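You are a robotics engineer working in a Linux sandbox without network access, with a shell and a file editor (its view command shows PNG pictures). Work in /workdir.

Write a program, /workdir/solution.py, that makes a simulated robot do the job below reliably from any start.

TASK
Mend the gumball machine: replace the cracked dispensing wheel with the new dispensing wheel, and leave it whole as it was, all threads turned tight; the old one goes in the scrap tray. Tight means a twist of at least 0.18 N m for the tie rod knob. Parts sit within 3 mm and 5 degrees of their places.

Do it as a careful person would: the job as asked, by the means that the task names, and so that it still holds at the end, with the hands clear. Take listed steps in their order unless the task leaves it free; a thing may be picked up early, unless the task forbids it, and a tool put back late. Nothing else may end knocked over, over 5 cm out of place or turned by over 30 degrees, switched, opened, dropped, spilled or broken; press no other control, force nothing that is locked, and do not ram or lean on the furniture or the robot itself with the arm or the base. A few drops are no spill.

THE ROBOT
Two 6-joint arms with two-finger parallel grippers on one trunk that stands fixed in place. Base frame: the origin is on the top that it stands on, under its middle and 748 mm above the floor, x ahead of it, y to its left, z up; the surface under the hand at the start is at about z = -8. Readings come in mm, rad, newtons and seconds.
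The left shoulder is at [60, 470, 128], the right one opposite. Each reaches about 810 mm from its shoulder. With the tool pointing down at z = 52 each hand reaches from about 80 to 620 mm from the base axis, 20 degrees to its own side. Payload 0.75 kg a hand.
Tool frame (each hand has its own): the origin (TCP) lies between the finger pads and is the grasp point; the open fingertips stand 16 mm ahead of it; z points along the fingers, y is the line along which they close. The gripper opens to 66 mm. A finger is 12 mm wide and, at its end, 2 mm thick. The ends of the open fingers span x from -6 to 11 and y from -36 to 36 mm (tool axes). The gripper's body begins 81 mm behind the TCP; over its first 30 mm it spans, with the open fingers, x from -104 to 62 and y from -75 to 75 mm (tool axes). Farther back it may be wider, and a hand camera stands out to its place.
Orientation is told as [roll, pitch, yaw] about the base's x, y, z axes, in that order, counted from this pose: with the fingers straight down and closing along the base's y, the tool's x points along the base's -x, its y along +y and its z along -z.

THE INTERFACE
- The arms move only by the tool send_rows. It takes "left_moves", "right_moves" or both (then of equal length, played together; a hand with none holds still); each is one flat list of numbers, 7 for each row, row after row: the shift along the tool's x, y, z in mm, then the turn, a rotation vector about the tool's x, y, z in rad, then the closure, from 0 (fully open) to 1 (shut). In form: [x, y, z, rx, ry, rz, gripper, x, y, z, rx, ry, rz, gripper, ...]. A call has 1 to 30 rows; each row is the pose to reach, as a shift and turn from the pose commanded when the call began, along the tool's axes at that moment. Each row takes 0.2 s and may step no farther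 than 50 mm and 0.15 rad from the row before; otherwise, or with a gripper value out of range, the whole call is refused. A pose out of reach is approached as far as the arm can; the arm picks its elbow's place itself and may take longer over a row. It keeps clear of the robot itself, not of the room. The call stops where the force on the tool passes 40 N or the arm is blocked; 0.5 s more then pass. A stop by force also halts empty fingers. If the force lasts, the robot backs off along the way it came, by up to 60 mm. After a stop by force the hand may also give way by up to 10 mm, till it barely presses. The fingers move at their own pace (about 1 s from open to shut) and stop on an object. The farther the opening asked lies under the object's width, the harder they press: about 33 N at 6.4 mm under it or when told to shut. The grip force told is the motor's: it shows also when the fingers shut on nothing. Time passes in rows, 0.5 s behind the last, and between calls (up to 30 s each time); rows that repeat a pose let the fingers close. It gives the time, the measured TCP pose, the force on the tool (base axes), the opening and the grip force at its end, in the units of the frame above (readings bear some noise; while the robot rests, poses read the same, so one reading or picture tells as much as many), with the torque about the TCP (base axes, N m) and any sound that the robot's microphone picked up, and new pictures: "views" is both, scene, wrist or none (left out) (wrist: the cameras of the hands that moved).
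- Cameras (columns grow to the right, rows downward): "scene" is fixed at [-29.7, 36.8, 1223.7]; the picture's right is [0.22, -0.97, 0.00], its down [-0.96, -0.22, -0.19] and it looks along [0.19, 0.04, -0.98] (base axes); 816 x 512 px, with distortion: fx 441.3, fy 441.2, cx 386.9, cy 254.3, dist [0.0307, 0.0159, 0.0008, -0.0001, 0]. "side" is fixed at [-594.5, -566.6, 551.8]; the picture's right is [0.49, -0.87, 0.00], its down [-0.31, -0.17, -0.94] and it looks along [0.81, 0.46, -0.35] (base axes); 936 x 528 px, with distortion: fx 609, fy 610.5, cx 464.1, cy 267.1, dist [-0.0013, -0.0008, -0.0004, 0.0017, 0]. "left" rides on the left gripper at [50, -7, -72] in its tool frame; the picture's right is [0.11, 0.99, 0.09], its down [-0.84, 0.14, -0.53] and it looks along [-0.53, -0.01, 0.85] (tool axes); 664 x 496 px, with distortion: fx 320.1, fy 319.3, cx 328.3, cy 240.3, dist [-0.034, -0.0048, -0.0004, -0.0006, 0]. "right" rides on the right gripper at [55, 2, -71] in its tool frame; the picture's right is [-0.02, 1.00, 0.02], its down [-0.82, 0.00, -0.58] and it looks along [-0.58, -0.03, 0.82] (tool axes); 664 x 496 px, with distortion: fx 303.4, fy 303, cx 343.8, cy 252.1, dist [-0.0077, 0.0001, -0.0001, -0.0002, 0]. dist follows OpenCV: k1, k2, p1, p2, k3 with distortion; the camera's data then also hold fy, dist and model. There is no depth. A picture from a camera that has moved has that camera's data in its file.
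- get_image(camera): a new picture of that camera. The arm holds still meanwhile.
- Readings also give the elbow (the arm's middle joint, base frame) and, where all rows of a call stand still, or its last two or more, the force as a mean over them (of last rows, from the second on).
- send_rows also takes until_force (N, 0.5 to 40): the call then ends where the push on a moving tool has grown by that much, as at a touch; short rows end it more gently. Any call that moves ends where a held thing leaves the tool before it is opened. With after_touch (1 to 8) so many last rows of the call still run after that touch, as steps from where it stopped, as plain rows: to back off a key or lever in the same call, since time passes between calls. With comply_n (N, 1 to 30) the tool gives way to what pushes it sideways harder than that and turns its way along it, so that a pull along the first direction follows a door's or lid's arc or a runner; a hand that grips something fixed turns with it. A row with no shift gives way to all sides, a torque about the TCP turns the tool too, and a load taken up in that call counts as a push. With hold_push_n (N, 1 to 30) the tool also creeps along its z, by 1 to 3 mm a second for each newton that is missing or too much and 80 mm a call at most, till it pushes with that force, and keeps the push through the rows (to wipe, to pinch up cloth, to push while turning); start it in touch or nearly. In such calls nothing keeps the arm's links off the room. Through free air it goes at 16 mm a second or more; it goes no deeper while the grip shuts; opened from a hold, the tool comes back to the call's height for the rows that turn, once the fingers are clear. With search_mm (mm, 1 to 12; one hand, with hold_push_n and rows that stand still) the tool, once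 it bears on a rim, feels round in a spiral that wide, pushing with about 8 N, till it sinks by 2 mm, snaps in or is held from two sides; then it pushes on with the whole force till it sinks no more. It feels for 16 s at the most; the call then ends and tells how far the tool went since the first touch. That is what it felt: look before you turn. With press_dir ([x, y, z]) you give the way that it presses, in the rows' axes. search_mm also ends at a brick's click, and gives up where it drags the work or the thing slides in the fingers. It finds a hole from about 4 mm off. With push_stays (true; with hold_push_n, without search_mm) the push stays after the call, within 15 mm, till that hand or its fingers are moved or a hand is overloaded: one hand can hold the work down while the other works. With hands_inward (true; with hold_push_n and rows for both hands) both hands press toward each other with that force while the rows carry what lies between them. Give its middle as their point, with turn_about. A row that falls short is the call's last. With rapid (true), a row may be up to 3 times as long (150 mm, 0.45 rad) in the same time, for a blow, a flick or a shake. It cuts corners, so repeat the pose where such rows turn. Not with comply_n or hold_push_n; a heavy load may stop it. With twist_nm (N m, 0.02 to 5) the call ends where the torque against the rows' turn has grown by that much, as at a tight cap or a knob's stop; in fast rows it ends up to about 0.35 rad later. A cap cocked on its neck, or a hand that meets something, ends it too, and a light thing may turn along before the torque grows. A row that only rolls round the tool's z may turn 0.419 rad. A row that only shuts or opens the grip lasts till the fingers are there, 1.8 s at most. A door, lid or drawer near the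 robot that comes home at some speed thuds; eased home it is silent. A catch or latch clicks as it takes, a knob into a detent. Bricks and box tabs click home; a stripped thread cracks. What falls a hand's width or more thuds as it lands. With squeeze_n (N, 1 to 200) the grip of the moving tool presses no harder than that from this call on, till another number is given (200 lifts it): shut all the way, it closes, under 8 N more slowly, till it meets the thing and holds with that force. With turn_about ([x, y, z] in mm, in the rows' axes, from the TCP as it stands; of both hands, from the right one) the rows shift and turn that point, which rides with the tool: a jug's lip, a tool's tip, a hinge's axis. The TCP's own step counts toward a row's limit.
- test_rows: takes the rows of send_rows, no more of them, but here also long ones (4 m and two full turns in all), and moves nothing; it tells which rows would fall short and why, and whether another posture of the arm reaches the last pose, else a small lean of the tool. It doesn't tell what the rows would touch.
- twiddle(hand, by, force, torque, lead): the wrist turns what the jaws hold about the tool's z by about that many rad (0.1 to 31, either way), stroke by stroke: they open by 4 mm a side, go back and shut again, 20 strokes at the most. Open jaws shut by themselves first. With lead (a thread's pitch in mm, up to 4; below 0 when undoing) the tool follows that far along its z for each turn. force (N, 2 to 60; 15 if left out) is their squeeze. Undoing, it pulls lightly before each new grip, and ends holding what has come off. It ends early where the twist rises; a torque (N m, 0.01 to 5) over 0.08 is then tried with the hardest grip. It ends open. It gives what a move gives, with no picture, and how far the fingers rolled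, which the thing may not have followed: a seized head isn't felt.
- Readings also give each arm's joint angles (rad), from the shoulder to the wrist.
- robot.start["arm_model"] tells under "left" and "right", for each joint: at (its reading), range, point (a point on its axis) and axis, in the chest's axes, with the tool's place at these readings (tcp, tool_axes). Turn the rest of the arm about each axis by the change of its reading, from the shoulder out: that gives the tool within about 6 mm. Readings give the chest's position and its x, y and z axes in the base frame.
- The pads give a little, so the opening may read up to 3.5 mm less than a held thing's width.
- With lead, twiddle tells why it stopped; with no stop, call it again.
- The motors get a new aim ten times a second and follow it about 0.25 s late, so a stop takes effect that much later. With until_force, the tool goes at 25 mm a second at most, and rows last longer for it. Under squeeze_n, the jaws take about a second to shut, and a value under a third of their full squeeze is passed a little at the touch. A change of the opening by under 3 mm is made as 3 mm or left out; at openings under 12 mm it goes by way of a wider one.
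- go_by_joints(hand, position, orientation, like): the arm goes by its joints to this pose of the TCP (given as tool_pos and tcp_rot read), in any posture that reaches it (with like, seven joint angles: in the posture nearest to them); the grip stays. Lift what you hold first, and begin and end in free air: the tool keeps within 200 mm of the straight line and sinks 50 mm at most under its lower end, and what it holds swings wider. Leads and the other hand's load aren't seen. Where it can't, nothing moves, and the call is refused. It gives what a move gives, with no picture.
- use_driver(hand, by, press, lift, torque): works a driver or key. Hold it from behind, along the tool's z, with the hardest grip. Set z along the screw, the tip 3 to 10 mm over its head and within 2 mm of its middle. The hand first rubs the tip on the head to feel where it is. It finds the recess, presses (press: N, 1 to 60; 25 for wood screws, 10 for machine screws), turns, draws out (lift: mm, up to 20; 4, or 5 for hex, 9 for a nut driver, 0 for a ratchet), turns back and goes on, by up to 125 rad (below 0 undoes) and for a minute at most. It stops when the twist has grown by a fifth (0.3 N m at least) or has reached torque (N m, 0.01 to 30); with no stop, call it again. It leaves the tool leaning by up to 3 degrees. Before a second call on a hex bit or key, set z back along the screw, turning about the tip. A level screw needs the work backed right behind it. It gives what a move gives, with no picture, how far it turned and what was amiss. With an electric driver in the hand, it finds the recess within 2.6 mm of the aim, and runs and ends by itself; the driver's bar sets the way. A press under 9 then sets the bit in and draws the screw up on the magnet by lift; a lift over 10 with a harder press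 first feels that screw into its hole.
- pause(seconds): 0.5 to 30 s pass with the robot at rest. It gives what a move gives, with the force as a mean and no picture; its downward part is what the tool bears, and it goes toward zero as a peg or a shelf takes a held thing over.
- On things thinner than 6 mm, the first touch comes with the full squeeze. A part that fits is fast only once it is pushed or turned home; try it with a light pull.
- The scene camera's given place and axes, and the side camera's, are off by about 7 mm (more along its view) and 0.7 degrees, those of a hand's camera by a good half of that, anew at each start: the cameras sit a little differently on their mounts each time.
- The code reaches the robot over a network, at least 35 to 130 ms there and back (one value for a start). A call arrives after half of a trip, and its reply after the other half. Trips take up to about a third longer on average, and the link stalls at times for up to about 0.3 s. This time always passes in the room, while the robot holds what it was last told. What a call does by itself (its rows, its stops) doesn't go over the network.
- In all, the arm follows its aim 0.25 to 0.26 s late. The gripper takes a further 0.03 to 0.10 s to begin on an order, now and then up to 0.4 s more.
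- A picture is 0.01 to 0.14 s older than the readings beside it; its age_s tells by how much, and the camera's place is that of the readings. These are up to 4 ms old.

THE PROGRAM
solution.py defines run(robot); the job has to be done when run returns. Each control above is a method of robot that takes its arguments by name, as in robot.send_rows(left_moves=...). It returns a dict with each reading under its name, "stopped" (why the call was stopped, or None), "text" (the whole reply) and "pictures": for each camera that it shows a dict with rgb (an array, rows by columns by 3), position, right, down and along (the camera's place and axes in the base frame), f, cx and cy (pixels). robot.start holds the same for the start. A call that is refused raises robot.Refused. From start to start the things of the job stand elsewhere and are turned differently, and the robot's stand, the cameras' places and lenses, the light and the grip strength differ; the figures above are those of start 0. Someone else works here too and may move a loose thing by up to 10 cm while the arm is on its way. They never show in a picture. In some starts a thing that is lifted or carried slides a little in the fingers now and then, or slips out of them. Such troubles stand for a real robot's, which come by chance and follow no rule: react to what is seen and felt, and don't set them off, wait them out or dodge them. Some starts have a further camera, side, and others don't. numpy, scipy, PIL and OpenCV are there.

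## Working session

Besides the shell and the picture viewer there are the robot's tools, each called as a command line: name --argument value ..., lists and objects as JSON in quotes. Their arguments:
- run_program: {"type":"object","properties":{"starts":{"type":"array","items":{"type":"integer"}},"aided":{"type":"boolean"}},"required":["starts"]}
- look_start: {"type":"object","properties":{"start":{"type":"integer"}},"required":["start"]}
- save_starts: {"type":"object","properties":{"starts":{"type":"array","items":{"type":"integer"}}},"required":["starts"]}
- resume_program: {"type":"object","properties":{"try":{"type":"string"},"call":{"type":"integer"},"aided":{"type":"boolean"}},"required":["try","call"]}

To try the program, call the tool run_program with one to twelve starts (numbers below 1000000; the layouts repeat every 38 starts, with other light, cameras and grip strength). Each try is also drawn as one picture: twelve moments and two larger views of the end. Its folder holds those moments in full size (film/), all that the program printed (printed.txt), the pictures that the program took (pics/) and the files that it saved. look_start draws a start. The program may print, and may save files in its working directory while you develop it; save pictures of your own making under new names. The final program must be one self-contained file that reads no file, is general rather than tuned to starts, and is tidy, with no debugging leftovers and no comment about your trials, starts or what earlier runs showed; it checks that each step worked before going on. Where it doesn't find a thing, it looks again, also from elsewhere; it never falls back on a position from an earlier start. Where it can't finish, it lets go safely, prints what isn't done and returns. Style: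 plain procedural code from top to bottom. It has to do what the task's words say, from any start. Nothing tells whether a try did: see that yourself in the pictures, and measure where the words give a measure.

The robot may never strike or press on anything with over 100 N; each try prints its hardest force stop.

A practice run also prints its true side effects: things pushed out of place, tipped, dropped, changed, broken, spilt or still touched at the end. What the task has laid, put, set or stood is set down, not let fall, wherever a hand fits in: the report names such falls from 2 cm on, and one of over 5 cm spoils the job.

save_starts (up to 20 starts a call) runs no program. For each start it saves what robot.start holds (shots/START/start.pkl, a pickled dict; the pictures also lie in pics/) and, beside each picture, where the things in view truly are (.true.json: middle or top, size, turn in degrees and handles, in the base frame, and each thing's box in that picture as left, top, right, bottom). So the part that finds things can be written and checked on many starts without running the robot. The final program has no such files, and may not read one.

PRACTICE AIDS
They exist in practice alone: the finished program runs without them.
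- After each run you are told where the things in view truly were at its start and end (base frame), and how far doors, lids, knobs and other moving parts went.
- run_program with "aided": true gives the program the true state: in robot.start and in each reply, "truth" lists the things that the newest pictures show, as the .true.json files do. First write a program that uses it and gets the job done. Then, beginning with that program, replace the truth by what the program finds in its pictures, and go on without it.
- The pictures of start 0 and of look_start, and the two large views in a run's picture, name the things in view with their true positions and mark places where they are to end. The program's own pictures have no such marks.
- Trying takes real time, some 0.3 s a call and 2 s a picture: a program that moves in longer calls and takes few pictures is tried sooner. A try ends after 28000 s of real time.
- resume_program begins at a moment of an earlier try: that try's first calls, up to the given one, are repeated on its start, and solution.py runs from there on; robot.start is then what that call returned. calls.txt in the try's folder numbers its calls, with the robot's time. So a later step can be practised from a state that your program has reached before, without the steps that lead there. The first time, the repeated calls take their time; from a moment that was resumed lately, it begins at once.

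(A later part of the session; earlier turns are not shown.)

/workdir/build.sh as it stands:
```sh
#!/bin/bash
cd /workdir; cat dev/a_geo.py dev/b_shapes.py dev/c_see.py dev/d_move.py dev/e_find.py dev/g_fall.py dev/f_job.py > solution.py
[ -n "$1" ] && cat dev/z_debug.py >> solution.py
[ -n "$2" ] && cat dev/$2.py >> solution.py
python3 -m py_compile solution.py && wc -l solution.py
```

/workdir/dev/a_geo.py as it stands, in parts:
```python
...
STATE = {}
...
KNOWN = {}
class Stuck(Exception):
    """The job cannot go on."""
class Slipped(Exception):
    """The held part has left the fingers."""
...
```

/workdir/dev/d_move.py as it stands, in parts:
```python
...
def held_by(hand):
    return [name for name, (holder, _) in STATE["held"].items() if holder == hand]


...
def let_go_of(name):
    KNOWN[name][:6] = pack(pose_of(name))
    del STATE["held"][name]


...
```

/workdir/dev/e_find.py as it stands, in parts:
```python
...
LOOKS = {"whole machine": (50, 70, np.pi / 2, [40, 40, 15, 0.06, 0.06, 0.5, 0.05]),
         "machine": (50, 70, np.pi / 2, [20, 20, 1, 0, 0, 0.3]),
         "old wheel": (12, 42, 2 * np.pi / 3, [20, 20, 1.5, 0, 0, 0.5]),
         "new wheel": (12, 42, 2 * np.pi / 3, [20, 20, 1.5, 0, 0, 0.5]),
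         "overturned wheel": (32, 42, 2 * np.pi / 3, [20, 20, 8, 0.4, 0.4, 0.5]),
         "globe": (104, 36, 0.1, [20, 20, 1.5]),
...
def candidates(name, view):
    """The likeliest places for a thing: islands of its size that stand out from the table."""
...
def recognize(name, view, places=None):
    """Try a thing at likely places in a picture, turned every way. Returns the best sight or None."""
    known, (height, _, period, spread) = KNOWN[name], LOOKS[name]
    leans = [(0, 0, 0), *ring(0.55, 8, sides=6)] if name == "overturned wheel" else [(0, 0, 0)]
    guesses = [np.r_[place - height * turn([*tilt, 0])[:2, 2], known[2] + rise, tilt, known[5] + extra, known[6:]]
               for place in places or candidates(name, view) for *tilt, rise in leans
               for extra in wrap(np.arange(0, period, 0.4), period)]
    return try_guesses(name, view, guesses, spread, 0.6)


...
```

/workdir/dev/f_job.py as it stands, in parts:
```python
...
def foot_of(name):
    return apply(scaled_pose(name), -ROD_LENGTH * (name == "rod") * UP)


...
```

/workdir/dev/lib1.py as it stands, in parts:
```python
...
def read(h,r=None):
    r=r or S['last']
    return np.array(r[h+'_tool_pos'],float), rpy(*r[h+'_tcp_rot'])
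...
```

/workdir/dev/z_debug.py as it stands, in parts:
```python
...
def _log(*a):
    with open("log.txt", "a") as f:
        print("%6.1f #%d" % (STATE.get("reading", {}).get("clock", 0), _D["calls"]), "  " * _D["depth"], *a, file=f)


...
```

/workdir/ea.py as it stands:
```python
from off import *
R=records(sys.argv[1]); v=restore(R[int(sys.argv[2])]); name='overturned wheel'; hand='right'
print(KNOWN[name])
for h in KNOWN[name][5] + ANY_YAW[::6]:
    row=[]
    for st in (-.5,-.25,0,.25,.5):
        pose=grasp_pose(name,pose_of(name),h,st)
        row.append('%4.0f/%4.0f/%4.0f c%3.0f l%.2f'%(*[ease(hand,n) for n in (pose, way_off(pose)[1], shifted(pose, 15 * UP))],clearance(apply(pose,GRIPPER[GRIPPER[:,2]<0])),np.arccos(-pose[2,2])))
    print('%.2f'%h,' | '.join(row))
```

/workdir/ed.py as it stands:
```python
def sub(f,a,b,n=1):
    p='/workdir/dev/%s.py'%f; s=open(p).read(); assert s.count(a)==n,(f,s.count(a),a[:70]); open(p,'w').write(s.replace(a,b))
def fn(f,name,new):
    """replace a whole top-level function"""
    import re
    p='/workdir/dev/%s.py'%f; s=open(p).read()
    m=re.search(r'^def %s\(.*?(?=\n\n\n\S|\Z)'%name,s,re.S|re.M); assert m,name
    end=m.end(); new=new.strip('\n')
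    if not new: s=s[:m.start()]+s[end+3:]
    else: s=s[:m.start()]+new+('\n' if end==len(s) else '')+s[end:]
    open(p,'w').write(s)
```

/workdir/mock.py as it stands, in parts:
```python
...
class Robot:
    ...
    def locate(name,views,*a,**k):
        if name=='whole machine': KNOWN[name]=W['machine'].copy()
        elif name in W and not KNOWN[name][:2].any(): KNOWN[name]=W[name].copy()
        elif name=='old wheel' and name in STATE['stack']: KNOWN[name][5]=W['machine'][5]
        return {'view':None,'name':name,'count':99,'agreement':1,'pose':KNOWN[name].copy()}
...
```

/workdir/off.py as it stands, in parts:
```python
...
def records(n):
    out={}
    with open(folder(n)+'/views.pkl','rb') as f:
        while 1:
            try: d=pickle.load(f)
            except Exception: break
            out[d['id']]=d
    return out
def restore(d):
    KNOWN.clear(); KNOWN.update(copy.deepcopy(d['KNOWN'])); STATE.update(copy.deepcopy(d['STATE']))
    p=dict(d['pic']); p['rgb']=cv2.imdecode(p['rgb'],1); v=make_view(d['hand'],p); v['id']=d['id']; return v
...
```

```bash
cd /workdir && sed -n '/take(right/,/put(right/p' runs/040_start43/log.txt | cut -c1-170; python resume.py 034_start45 243 body2
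```

```text
 457.6 #309    take(right overturned wheel)
 457.6 #309      travel(right P[ 276.3 -160.8   80.5] h1.56 l0.04)
 460.0 #310        . r n8 P[ 272.  -160.9   79.8] h1.56 l0.05 F[-0.9, 0.8, 1.4] T[-0.04, 0.04, -0.05] gap 65.5 gf 0 
 460.0 #311      locate(overturned wheel v311  20 0.35) -> sight(0.90 n250) [263.9 -169.2 -3.4 | -20.8 1.4 -30.2 | 0.986 1.00 1.00] ERR [-1.7  1.4  0.3] yaw 150.0 tilt 15
 460.0 #311      settle(right P[ 277.1 -149.4   49.2] h1.56 l0.04 2.00)
 461.8 #312        . r n5 P[ 276.6 -150.6   46.7] h1.56 l0.04 F[1.0, -0.1, 1.7] T[-0.02, 0.06, 0.03] gap 65.5 gf 0 
 462.6 #313        . r n1 P[ 277.1 -150.3   46.2] h1.56 l0.04 F[2.3, 1.7, -0.3] T[-0.09, -0.03, 0.04] gap 65.5 gf 0 
 463.4 #314        . r n1 P[ 276.6 -149.5   46.6] h1.56 l0.04 F[2.8, 3.9, -1.1] T[-0.07, 0.01, 0.0] gap 65.5 gf 0 
 464.2 #315        . r n1 P[ 277.1 -149.    48.6] h1.56 l0.05 F[3.4, 3.3, -1.0] T[0.08, 0.04, 0.0] gap 65.5 gf 0 
 464.2 #315      settle(right P[ 276.7 -155.1   34.2] h1.56 l0.04 1.10 5.00)
 465.6 #316        . r n4 P[ 278.  -153.7   38.7] h1.56 l0.04 F[0.4, 0.6, 2.5] T[-0.02, -0.01, -0.04] gap 65.5 gf 0 
 466.4 #317        . r n1 P[ 277.  -155.3   33.3] h1.56 l0.04 F[0.0, 1.1, 1.2] T[-0.03, 0.05, -0.02] gap 65.5 gf 0 
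 472.0 #318      . r n1 P[ 275.9 -156.3   33. ] h1.57 l0.04 F[-1.2, -0.3, 6.0] T[-0.16, 0.09, -0.02] gap 58.9 gf 33 
 472.0 #318    take -> True 
 472.0 #318    lift(right overturned wheel)
 473.2 #319      . r n3 P[ 276.6 -157.    42.9] h1.56 l0.04 F[-0.5, 0.1, -3.6] T[0.08, 0.02, 0.04] gap 58.7 gf 33 
 473.2 #319    into_tray(right overturned wheel)
 473.2 #319      put(right overturned wheel    8 )
1822 solution.py
```

resume_program --try "034_start45" --call 243 --aided true

```text
start 45: the program ran to its end; ended at 399 s after 31 calls; force stops 0; side effects: none; picture: runs/041_start45/film.png
truly, at the start (base frame, mm): new dispensing wheel middle [7.0, -165.0, 11.0], turned -83.0 degrees; machine globe middle [194.0, 49.0, 161.0], turned -107.0 degrees; machine lid middle [194.0, 49.0, 225.0], turned -107.0 degrees; tie rod knob middle [194.0, 49.0, 185.0], turned -107.0 degrees; cracked dispensing wheel middle [194.0, 49.0, 102.0], turned -107.0 degrees; gum scrap top [182.0, -236.0, -1.0], turned -94.0 degrees; scrap tray middle [182.0, -236.0, 13.0], turned -94.0 degrees; machine leaflet middle [436.0, -124.0, 124.0], turned -115.0 degrees
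truly, at the end (base frame, mm): new dispensing wheel middle [7.0, -165.0, 11.0], turned -83.0 degrees; machine globe middle [365.0, 214.0, 54.0], turned -71.0 degrees; machine lid middle [109.0, 200.0, 9.0], turned -99.0 degrees; tie rod knob middle [228.0, 365.0, 81.0], turned 111.0 degrees; cracked dispensing wheel middle [181.0, -232.0, 15.0], turned 7.0 degrees; gum scrap top [182.0, -236.0, -1.0], turned -94.0 degrees; scrap tray middle [182.0, -236.0, 13.0], turned -94.0 degrees; machine body middle [190.0, 51.0, 59.0], turned -106.0 degrees
```

```bash
cd /workdir && sed -n '/take(right/,/put(right/p' runs/041_start45/log.txt | cut -c1-170
```

```text
 360.5 #249    take(right overturned wheel)
 360.5 #249      travel(right P[ 146.1 -131.4   73.8] h1.55 l0.40)
 363.5 #250        . r n10 P[ 148.9 -125.6   75.3] h1.55 l0.41 F[0.0, 3.7, -0.3] T[-0.08, 0.03, 0.01] gap 65.8 gf 0 
 363.5 #251      recognize(overturned wheel v251 ) -> sight(0.99 n204) [135.9 -95.9 -4.5 | 0.1 -0.1 -31.0 | 0.978 1.00 1.00] ERR [-0.1  1.1  0.1] yaw 29.0 tilt 180
 363.5 #251      settle(right P[147.6 -96.4  51.8] h1.55 l0.40 2.00)
 367.1 #252        . r n5 P[149.2 -96.1  53.7] h1.55 l0.41 F[-1.5, -3.5, 0.7] T[-0.09, 0.09, 0.03] gap 65.8 gf 0 
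 367.1 #252      settle(right P[147.6 -96.4  35.8] h1.55 l0.40 1.10 5.00)
 368.5 #253        . r n4 P[148.7 -96.1  34.7] h1.55 l0.40 F[0.4, 0.6, 1.2] T[-0.09, 0.03, 0.0] gap 65.8 gf 0 
 369.4 #254        . r n1 P[147.5 -96.6  34.8] h1.55 l0.40 F[0.5, 0.8, -2.6] T[-0.06, -0.01, -0.01] gap 65.8 gf 0 
 375.0 #255      . r n1 P[147.3 -96.2  35.3] h1.55 l0.40 F[1.9, 0.9, -3.3] T[-0.06, 0.05, 0.04] gap 57.5 gf 28 
 375.0 #255    take -> True 
 375.0 #255    lift(right overturned wheel)
 376.3 #256      . r n3 P[147.4 -96.4  49.5] h1.55 l0.40 F[0.9, -1.6, -3.6] T[0.09, 0.0, 0.01] gap 57.5 gf 28 
 376.3 #256    into_tray(right overturned wheel)
 376.3 #256      put(right overturned wheel    8 )
```

```bash
cd /workdir && grep -E "recognize|locate|watch" runs/039_start42/log.txt | cut -c1-190; python ea.py 039_start42 374
```

```text
 475.0 #328    recognize(overturned wheel v328) -> sight(0.73 n37) [198.9 97.0 11.5 | 4.5 34.4 42.9 | 0.959 1.00 1.00] ERR [ 36.6 224.9   7.1] yaw 71.0 tilt 144
 482.6 #330    locate(overturned wheel v330  20) -> None [198.9 97.0 11.5 | 4.5 34.4 42.9 | 0.959 1.00 1.00] ERR [ 36.6 224.9   7.1] yaw 71.0 tilt 144
 485.5 #332    recognize(overturned wheel v332) -> sight(0.71 n55) [171.6 -134.0 8.3 | 15.2 -26.0 52.5 | 0.959 1.00 1.00] ERR [-6.  -8.9  4.5] yaw 71.0 tilt 144
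 493.0 #334    locate(overturned wheel v334  20) -> None [171.6 -134.0 8.3 | 15.2 -26.0 52.5 | 0.959 1.00 1.00] ERR [-6.  -8.9  4.5] yaw 71.0 tilt 144
 495.7 #336    recognize(overturned wheel v336) -> sight(0.71 n49) [420.0 -449.9 10.1 | -16.1 27.0 29.4 | 0.959 1.00 1.00] ERR [ 255.8 -316.8    6.2] yaw 71.0 tilt 144
 504.5 #338    locate(overturned wheel v338  20) -> sight(0.55 n62) [411.6 -444.6 11.5 | -14.1 32.1 40.7 | 0.959 1.00 1.00] ERR [ 248.7 -312.1    7.1] yaw 71.0 tilt 144
 512.6 #341    recognize(overturned wheel v341) -> sight(0.63 n35) [221.1 46.5 6.8 | 5.8 -19.7 -46.1 | 0.959 1.00 1.00] ERR [ 44.9 174.    4.2] yaw 71.0 tilt 144
 519.8 #343    locate(overturned wheel v343  20) -> sight(0.51 n84) [198.2 34.7 10.4 | 13.6 -29.7 -47.1 | 0.959 1.00 1.00] ERR [ 19.7 160.2   6.3] yaw 71.0 tilt 144
 521.7 #345    recognize(overturned wheel v345) -> sight(0.72 n43) [163.1 89.8 11.6 | -27.3 -10.6 -25.5 | 0.959 1.00 1.00] ERR [-10.6 225.8   8. ] yaw 71.0 tilt 144
 528.6 #347    locate(overturned wheel v347  20) -> None [163.1 89.8 11.6 | -27.3 -10.6 -25.5 | 0.959 1.00 1.00] ERR [-10.6 225.8   8. ] yaw 71.0 tilt 144
 531.3 #349    recognize(overturned wheel v349) -> sight(0.67 n54) [149.8 96.5 11.9 | -17.3 7.5 -0.9 | 0.959 1.00 1.00] ERR [-19.2 230.1   9.4] yaw 71.0 tilt 144
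 538.9 #351    locate(overturned wheel v351  20) -> sight(0.57 n49) [172.9 65.5 9.0 | -31.7 -4.9 -8.1 | 0.959 1.00 1.00] ERR [  0.6 202.5   5. ] yaw 71.0 tilt 144
 542.6 #353    recognize(overturned wheel v353) -> sight(0.67 n46) [501.9 -359.7 8.3 | 8.0 38.9 -20.1 | 0.959 1.00 1.00] ERR [ 340.5 -232.6    3.1] yaw 71.0 tilt 144
 549.2 #355    locate(overturned wheel v355  20) -> None [501.9 -359.7 8.3 | 8.0 38.9 -20.1 | 0.959 1.00 1.00] ERR [ 340.5 -232.6    3.1] yaw 71.0 tilt 144
 549.2 #356    recognize(overturned wheel v356) -> sight(0.80 n28) [168.7 -107.2 12.8 | 19.9 -21.5 -61.7 | 0.959 1.00 1.00] ERR [-7.9 16.7  9.2] yaw 71.0 tilt 144
 556.2 #358    locate(overturned wheel v358  20) -> sight(0.66 n38) [164.3 -66.1 7.0 | 35.5 -21.3 -45.8 | 0.959 1.00 1.00] ERR [-12.   54.2   1.5] yaw 71.0 tilt 144
 558.9 #360    recognize(overturned wheel v360) -> sight(0.73 n37) [44.8 -148.4 4.8 | -1.7 -20.7 -55.7 | 0.959 1.00 1.00] ERR [-131.7  -19.     2.1] yaw 71.0 tilt 144
 566.0 #362    locate(overturned wheel v362  20) -> sight(0.60 n47) [37.9 -157.3 4.4 | 13.6 1.5 -65.5 | 0.959 1.00 1.00] ERR [-132.7  -31.9    2.3] yaw 71.0 tilt 144
 569.4 #364    recognize(overturned wheel v364) -> sight(0.90 n30) [-140.1 -139.1 10.9 | 35.2 2.5 22.2 | 0.959 1.00 1.00] ERR [-310.5  -19.     6.5] yaw 71.0 tilt 144
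 577.6 #366    locate(overturned wheel v366  20) -> None [-140.1 -139.1 10.9 | 35.2 2.5 22.2 | 0.959 1.00 1.00] ERR [-310.5  -19.     6.5] yaw 71.0 tilt 144
 579.9 #368    recognize(overturned wheel v368) -> sight(0.83 n30) [163.0 -153.6 2.7 | -54.0 7.2 9.4 | 0.959 1.00 1.00] ERR [ -6.3 -12.2  -5.4] yaw 71.0 tilt 144
 586.9 #370    locate(overturned wheel v370  20) -> sight(0.81 n59) [169.8 -147.7 6.3 | -49.2 -5.6 11.1 | 0.959 1.00 1.00] ERR [-2.5 -7.1 -0.7] yaw 71.0 tilt 144
 589.4 #372    watch_machine(left) -> sight(0.92 n73) [157.2 -0.8 -2.0 | 0.0 0.0 -1.7 | 0.959 1.00 1.00]
 593.9 #374    locate(machine v374  20) -> sight(0.93 n291) [157.9 0.2 -2.0 | 0.0 0.0 -1.7 | 0.959 1.00 1.00]
[ 169.78 -147.66    6.32   -0.86   -0.1     0.19    0.96    1.      1.  ]
0.19  -22/   6/ -22 c-19 l1.10 | -100/ -23/-100 c-42 l0.98 | -100/ -30/-100 c-55 l0.90 | -100/-100/-100 c-57 l0.86 | -100/-100/-100 c-59 l0.88
1.24  -18/  22/  -3 c-17 l0.34 | -100/   2/ -28 c-39 l0.37 | -100/ -29/-100 c-44 l0.52 | -100/-100/-100 c-66 l0.73 | -100/-100/-100 c-80 l0.96
2.29  -27/   9/ -12 c-21 l0.47 | -100/  -7/-100 c-45 l0.46 | -100/ -37/-100 c-44 l0.57 | -100/-100/-100 c-54 l0.75 | -100/-100/-100 c-67 l0.95
3.34 -100/ -22/-100 c-38 l1.21 | -100/ -36/-100 c-60 l1.07 | -100/-100/-100 c-58 l0.96 | -100/-100/-100 c-59 l0.89 | -100/-100/-100 c-58 l0.86
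4.38 -100/-100/-100 c-73 l1.71 | -100/-100/-100 c-62 l1.47 | -100/-100/-100 c-63 l1.23 | -100/-100/-100 c-57 l1.00 | -100/-100/-100 c-59 l0.78
5.43 -100/-100/-100 c-67 l1.66 | -100/-100/-100 c-63 l1.43 | -100/-100/-100 c-67 l1.21 | -100/-100/-100 c-59 l0.99 | -100/-100/-100 c-58 l0.78
```

```bash
cd /workdir && cat > ov3.py <<'E'
import sys,time
from off import *
N='overturned wheel'
for run,lo,hi in (('039_start42',0,354),):
    R=records(run)
    for i,d in R.items():
        t=d['truth'].get('cracked dispensing wheel')
        if not(t and t['tilt']>60 and lo<=i<hi): continue
        v=restore(d); KNOWN.pop('old wheel',None); v['stack']=STATE['stack']=[]
        g=np.array([0,0,STATE['table'],0,0,0,KNOWN['machine'][6],1,1.]); KNOWN[N]=g.copy()
        c=list(candidates(N,v)); ds=[np.linalg.norm(p-[167,-120.5]) for p in c]
        KNOWN[N]=np.r_[173.9,-137.8,5.6,np.radians([-32.3,-15.1,15.8]),g[6:]]
        s0=locate(N,[v],LOOKS[N][3],20,0)
        out=[]
        for p in (c[int(np.argmin(ds))],np.array([167,-120.5])):
            KNOWN[N]=g.copy(); s=recognize(N,v,[p]); out.append(s and '%.2f %s'%(s['agreement'],np.degrees(KNOWN[N][3:6]).round()))
        print(i,np.round(ds),'true %.2f n%d'%(s0['agreement'],s0['count']),out)
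E
python ov3.py
```

```text
328 [ 16. 197. 261. 197.] true 0.90 n48 ['0.65 [-16. -18.  21.]', '0.78 [-23. -19.  47.]']
330 [  4. 170. 163. 179.] true 0.86 n110 ['0.86 [-33. -15.  16.]', '0.86 [-33. -15.  16.]']
332 [194. 157.  22. 261.] true 0.77 n26 ['0.69 [-21. -19.   5.]', '0.66 [-16. -26.  68.]']
334 [ 12. 190. 264. 185.] true 0.89 n64 ['0.68 [ 70.   6. -56.]', '0.89 [-32. -15.  16.]']
336 [414. 255. 354. 198.] true 0.00 n0 ['0.77 [ 2. 64. 12.]', None]
338 [393. 557. 320. 252.] true 0.00 n0 [None, None]
341 [  8. 160.  90. 160.] true 0.89 n90 [None, '0.90 [-32. -15.  16.]']
343 [  4. 170. 163. 176.] true 0.92 n112 ['0.92 [-33. -15.  16.]', '0.92 [-33. -15.  16.]']
345 [  8. 266. 123. 177.] true 0.88 n78 ['0.62 [-19. -13.  16.]', '0.88 [-32. -15.  16.]']
347 [  4. 177. 178. 165.] true 0.81 n108 ['0.84 [-32. -15.  16.]', '0.82 [-33. -15.  16.]']
349 [ 16. 185. 130. 414.] true 0.89 n84 ['0.65 [-37. -15. -43.]', '0.89 [-32. -15.  16.]']
351 [  4. 164. 160. 178.] true 0.83 n111 ['0.84 [-32. -15.  16.]', '0.83 [-32. -15.  16.]']
353 [403. 583. 409. 481.] true 0.89 n55 ['0.60 [ -2.   7. -19.]', '0.64 [-24. -11. -21.]']
```

```bash
cd /workdir && python - <<'E'
from ed import *
sub('e_find','[20, 20, 8, 0.4, 0.4, 0.5]','[40, 40, 5, 0.2, 0.2, 0.3]')
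E
python ov3.py; sed -i 's/ring(0.55, 8, sides=6)/ring(0.6, 8, sides=12)/' dev/e_find.py; python ov3.py
```

```text
328 [ 16. 197. 261. 197.] true 0.91 n47 ['0.74 [-23. -19.  47.]', '0.75 [-23. -19.  47.]']
330 [  4. 170. 163. 179.] true 0.86 n110 ['0.87 [-33. -15.  16.]', '0.87 [-33. -15.  16.]']
332 [194. 157.  22. 261.] true 0.77 n26 ['0.71 [-17. -24.   3.]', '0.70 [ 20. -30. -64.]']
334 [ 12. 190. 264. 185.] true 0.89 n64 [None, '0.89 [-32. -15.  16.]']
336 [414. 255. 354. 198.] true 0.00 n0 ['0.74 [-1. 63. -1.]', None]
338 [393. 557. 320. 252.] true 0.00 n0 ['0.62 [ 20.  35. -43.]', None]
341 [  8. 160.  90. 160.] true 0.90 n89 [None, '0.90 [-32. -15.  16.]']
343 [  4. 170. 163. 176.] true 0.92 n111 ['0.92 [-33. -15.  16.]', '0.93 [-32. -16.  16.]']
345 [  8. 266. 123. 177.] true 0.88 n78 [None, '0.89 [-32. -15.  16.]']
347 [  4. 177. 178. 165.] true 0.83 n107 ['0.82 [-33. -15.  16.]', '0.82 [-33. -15.  16.]']
349 [ 16. 185. 130. 414.] true 0.88 n83 [None, '0.89 [-32. -15.  16.]']
351 [  4. 164. 160. 178.] true 0.83 n111 ['0.83 [-32. -15.  16.]', '0.83 [-32. -15.  16.]']
353 [403. 583. 409. 481.] true 0.91 n56 [None, '0.63 [-24. -12. -23.]']
328 [ 16. 197. 261. 197.] true 0.91 n47 ['0.90 [-32. -16.  15.]', '0.92 [-32. -16.  15.]']
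330 [  4. 170. 163. 179.] true 0.86 n110 ['0.87 [-33. -15.  16.]', '0.87 [-33. -15.  16.]']
332 [194. 157.  22. 261.] true 0.77 n26 ['0.77 [-33. -14.  15.]', '0.80 [-33. -15.  15.]']
334 [ 12. 190. 264. 185.] true 0.89 n64 ['0.89 [-32. -15.  16.]', '0.91 [-32. -15.  16.]']
336 [414. 255. 354. 198.] true 0.00 n0 ['0.79 [ -2.  62. -12.]', None]
338 [393. 557. 320. 252.] true 0.00 n0 [None, None]
341 [  8. 160.  90. 160.] true 0.90 n89 ['0.90 [-32. -15.  16.]', '0.90 [-32. -15.  16.]']
343 [  4. 170. 163. 176.] true 0.92 n111 ['0.92 [-33. -15.  16.]', '0.92 [-32. -15.  16.]']
345 [  8. 266. 123. 177.] true 0.88 n78 ['0.89 [-32. -15.  16.]', '0.89 [-32. -15.  16.]']
347 [  4. 177. 178. 165.] true 0.83 n107 ['0.83 [-33. -15.  16.]', '0.83 [-33. -15.  16.]']
349 [ 16. 185. 130. 414.] true 0.88 n83 ['0.89 [-32. -15.  16.]', '0.89 [-32. -15.  16.]']
351 [  4. 164. 160. 178.] true 0.83 n111 ['0.83 [-32. -15.  16.]', '0.83 [-32. -15.  16.]']
353 [403. 583. 409. 481.] true 0.91 n56 [None, '0.89 [-32. -15.  16.]']
```

```bash
cd /workdir && python resume.py 033_start42 327 body2
```

```text
1822 solution.py
```

resume_program --try "033_start42" --call 327 --aided true

```text
start 42: the program ran to its end; ended at 522 s after 29 calls; force stops 0; side effects: none; picture: runs/042_start42/film.png
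truly, at the start (base frame, mm): new dispensing wheel middle [42.0, -194.0, 12.0], turned 17.0 degrees; machine globe middle [156.0, 1.0, 159.0], turned -92.0 degrees; machine lid middle [156.0, 1.0, 222.0], turned -92.0 degrees; tie rod knob middle [156.0, 1.0, 183.0], turned -92.0 degrees; cracked dispensing wheel middle [155.0, 1.0, 102.0], turned -92.0 degrees; gum scrap top [196.0, -267.0, 0.0], turned -86.0 degrees; machine leaflet middle [425.0, -311.0, 132.0], turned -83.0 degrees; scrap tray middle [196.0, -267.0, 13.0], turned -86.0 degrees
truly, at the end (base frame, mm):
```

```bash
cd /workdir && sed -n '1,/put(right/p' runs/042_start42/log.txt | cut -c1-170
```

```text
 475.0 #327  search(overturned wheel )
 475.0 #328    recognize(overturned wheel v328) -> sight(0.92 n49) [174.5 -138.7 5.6 | -32.4 -15.8 15.5 | 0.959 1.00 1.00] ERR [-0.4 -1.6  1. ] yaw 71.0 tilt 144
 475.0 #328    travel(right P[ 135.4 -252.1  330. ] h1.24 l0.12)
 485.8 #329      . r n5 P[ 137.2 -252.7  334.1] h1.24 l0.13 F[-0.9, -2.5, -4.0] T[0.02, -0.03, 0.04] gap 65.6 gf 0 
 485.8 #330    locate(overturned wheel v330  20) -> sight(0.89 n63) [174.1 -138.3 5.8 | -32.2 -15.4 16.0 | 0.959 1.00 1.00] ERR [-0.8 -1.2  1.2] yaw 71.0 tilt 144
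 485.8 #330  search -> sight(0.89 n63) 
 485.8 #330  sight_machine(right)
 485.8 #331    watch_machine(left) -> sight(0.93 n72) [158.2 0.2 -2.0 | 0.0 0.0 -0.9 | 0.959 1.00 1.00]
 485.8 #331    travel(right P[147.5 -37.7 184.7] h1.37 l0.30)
 488.7 #332      . r n10 P[152.8 -37.1 188.2] h1.35 l0.30 F[0.2, -4.5, -1.2] T[-0.07, 0.04, 0.05] gap 65.6 gf 0 
 488.7 #333    locate(machine v333  20) -> sight(0.92 n295) [158.1 0.3 -2.0 | 0.0 0.0 -1.4 | 0.959 1.00 1.00]
 488.7 #333  transfer(right overturned wheel )
 488.7 #333    take(right overturned wheel)
 488.7 #333      travel(right P[ 151.3 -133.1   75.7] h1.48 l0.41)
 491.6 #334        . r n11 P[ 152.7 -125.8   80.7] h1.48 l0.42 F[-0.1, 0.8, 2.8] T[-0.06, -0.02, 0.03] gap 65.6 gf 0 
 491.6 #335      locate(overturned wheel v335  20 0.35) -> sight(0.89 n235) [174.9 -138.1 5.6 | -32.4 -15.2 15.8 | 0.959 1.00 1.00] ERR [ 0.1 -1.   1. ] yaw 71.0 tilt 144
 491.6 #335      settle(right P[ 149.7 -109.5   47.7] h1.48 l0.40 2.00)
 493.4 #336        . r n5 P[ 150.2 -108.8   48. ] h1.47 l0.40 F[1.2, -3.7, 0.1] T[-0.05, -0.01, 0.01] gap 65.6 gf 0 
 493.4 #336      settle(right P[ 153.6 -118.    34.8] h1.48 l0.40 1.10 5.00)
 494.7 #337        . r n4 P[ 152.  -117.1   34. ] h1.48 l0.40 F[-0.1, 0.9, 3.2] T[-0.06, -0.01, 0.03] gap 65.6 gf 0 
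 495.5 #338        . r n1 P[ 154.  -118.7   33.1] h1.47 l0.40 F[0.6, 4.4, -1.1] T[-0.02, -0.03, -0.06] gap 65.6 gf 0 
 497.0 #339      . r n1 P[ 154.3 -118.7   33.1] h1.47 l0.40 F[-1.1, 4.2, 0.6] T[-0.06, -0.01, -0.09] gap 54.2 gf 28 
 497.0 #339    take -> True 
 497.0 #339    lift(right overturned wheel)
 498.2 #340      . r n3 P[ 154.3 -119.8   46.3] h1.47 l0.40 F[-1.0, -0.8, -3.6] T[0.06, 0.02, 0.02] gap 54.2 gf 28 
 498.2 #340    into_tray(right overturned wheel)
 498.2 #340      put(right overturned wheel    8 )
```

```bash
cd /workdir && sed -n '/put(right/,$p' runs/042_start42/log.txt | cut -c1-170 | tail -22
```

```text
 502.6 #342        locate(tray v342  20) -> sight(0.99 n115) [192.3 -270.6 -2.3 | 0.0 0.0 -86.6 | 0.958 1.09 0.98] ERR [-3.7 -0.6  0.7] yaw -86.0 tilt 0
 502.6 #342        settle(right P[ 186.  -260.8   90.4] h0.35 l0.65 3.00 5.00 [ 20.69 -11.57  31.58])
 502.6 #342        settle(right P[ 186.  -260.8   81.4] h0.35 l0.65 0.80 5.00 [ 20.69 -11.57  31.58])
 503.9 #343          . r n2 P[ 185.5 -260.9   79.7] h0.36 l0.64 F[-1.0, 0.6, 1.9] T[-0.06, 0.01, 0.01] gap 54.2 gf 28 
 504.7 #344        . r n1 P[ 185.9 -261.5   75.4] h0.36 l0.64 F[-1.1, 0.4, 2.3] T[-0.06, 0.01, -0.02] gap 54.2 gf 28 
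 505.6 #345        . r n1 P[ 186.2 -262.6   72.1] h0.34 l0.65 F[1.6, 0.6, 1.8] T[-0.06, 0.02, 0.01] gap 54.2 gf 27 
 506.4 #346        . r n1 P[ 186.3 -262.3   67.7] h0.35 l0.65 F[0.9, 0.3, 2.1] T[-0.04, 0.02, 0.02] gap 54.2 gf 28 
 507.2 #347        . r n1 P[ 185.5 -262.7   64. ] h0.35 l0.65 F[1.2, 0.9, 2.6] T[-0.06, -0.01, 0.0] gap 54.2 gf 28 
 508.7 #348        . r n5 P[ 185.7 -260.8   44. ] h0.35 l0.65 F[-0.6, 0.4, 5.3] T[-0.12, -0.06, -0.03] gap 54.2 gf 28 
 509.5 #349        . r n1 P[ 187.4 -259.7   43.6] h0.35 l0.65 F[-1.3, -4.0, 14.6] T[-0.3, -0.02, 0.04] gap 54.2 gf 28 
 510.3 #350        . r n1 P[ 187.5 -259.6   43.7] h0.35 l0.65 F[0.6, -0.9, 3.2] T[0.02, -0.1, -0.01] gap 54.1 gf 27 
 511.3 #351        . r n1 P[ 185.8 -258.4   43.2] h0.34 l0.64 F[-1.3, 2.1, -0.9] T[0.01, -0.04, -0.01] gap 66.0 gf 0 
 513.4 #352        . r n8 P[ 154.1 -271.7   77.9] h0.34 l0.64 F[1.2, -1.0, -2.3] T[0.0, -0.03, 0.1] gap 66.0 gf 0 
 513.4 #353      recognize(overturned wheel v353 ) -> sight(0.99 n228) [187.6 -266.2 1.3 | 0.1 -0.1 -29.2 | 0.959 1.00 1.00]
 513.4 #353      sight_tray(right)
 513.4 #353        travel(right P[ 171.  -290.9  201. ] h0.99 l0.00)
 519.5 #354          . r n14 P[ 169.3 -291.9  199.5] h0.99 l0.01 F[-1.9, -2.2, -2.7] T[0.04, -0.06, -0.09] gap 66.0 gf 0 
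 519.5 #355        locate(tray v355  28 0.60) -> sight(0.98 n160) [193.1 -272.5 -2.3 | 0.0 0.0 -86.6 | 0.991 1.05 0.99]
 519.5 #355    into_tray -> True 
 519.5 #355  travel(right P[  95.9 -298.7  330. ] h1.37 l0.12)
 521.8 #356    . r n8 P[  96.5 -298.3  331.5] h1.36 l0.13 F[0.1, -1.5, -3.0] T[0.06, 0.04, -0.07] gap 66.0 gf 0 
 521.8 #356  END
```

```bash
cd /workdir && cat > dev/drop3.py <<'E'

_move = move
_DROP = {}


def move(hand, *poses, **k):
    name = (held_by(hand) or [None])[0]
    todo = _DROP.setdefault("todo", ["old wheel", "new wheel", "lid"])
    if not todo and name == "rod":
        raise Stuck("enough")
    if todo and name == todo[0] and len(poses) > 4:
        rng = _DROP.setdefault("rng", np.random.default_rng(int(abs(KNOWN["machine"][0]) * 100)))
        todo.pop(0)
        share = rng.uniform(0.35, 1.0) if name == "old wheel" else rng.uniform(0.0, 0.65)
        _move(hand, *poses[:1 + int(share * (len(poses) - 1))], **k)
        _log("DROP", name, foot_of(name).round(), "machine", KNOWN["machine"][:2].round(), "tray", KNOWN["tray"][:2].round())
        let_go_of(name)
        raise Slipped(name)
    return _move(hand, *poses, **k)
E
python - <<'E'
s=open('/workdir/dev/drop3.py').read().replace('''    if not todo and name == "rod":
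        raise Stuck("enough")
''','')
open('/workdir/dev/drop3.py','w').write(s)
E
./build.sh && timeout 550 python mock.py 1 1 0 3 14 35 2>&1 | tail -6; ./build.sh debug drop3
```

```text
1665 solution.py
0 t317 rod -0.3 | @380,140 | @140,180 | lid -0.0 | @380,140 | glo -0.0 | old 0.0 | new -0.3 | glo 0.0 | lid 0.3 | rod -1.1
3 t310 rod 0.5 | @300,-160 | @100,-180 | lid -0.0 | @300,-160 | glo 0.0 | old -0.0 | new 0.3 | glo 0.0 | lid -0.3 | rod 1.6
14 t303 rod -0.5 | @340,220 | @100,200 | lid -0.0 | @340,220 | glo -0.0 | old -0.0 | new -0.7 | glo -0.0 | lid -0.3 | rod -1.6
35 t298 rod -0.6 | @360,160 | @100,200 | lid 0.0 | @360,160 | glo 0.0 | old -0.0 | new 0.0 | glo 0.0 | lid 0.3 | rod -1.6
1805 solution.py
```

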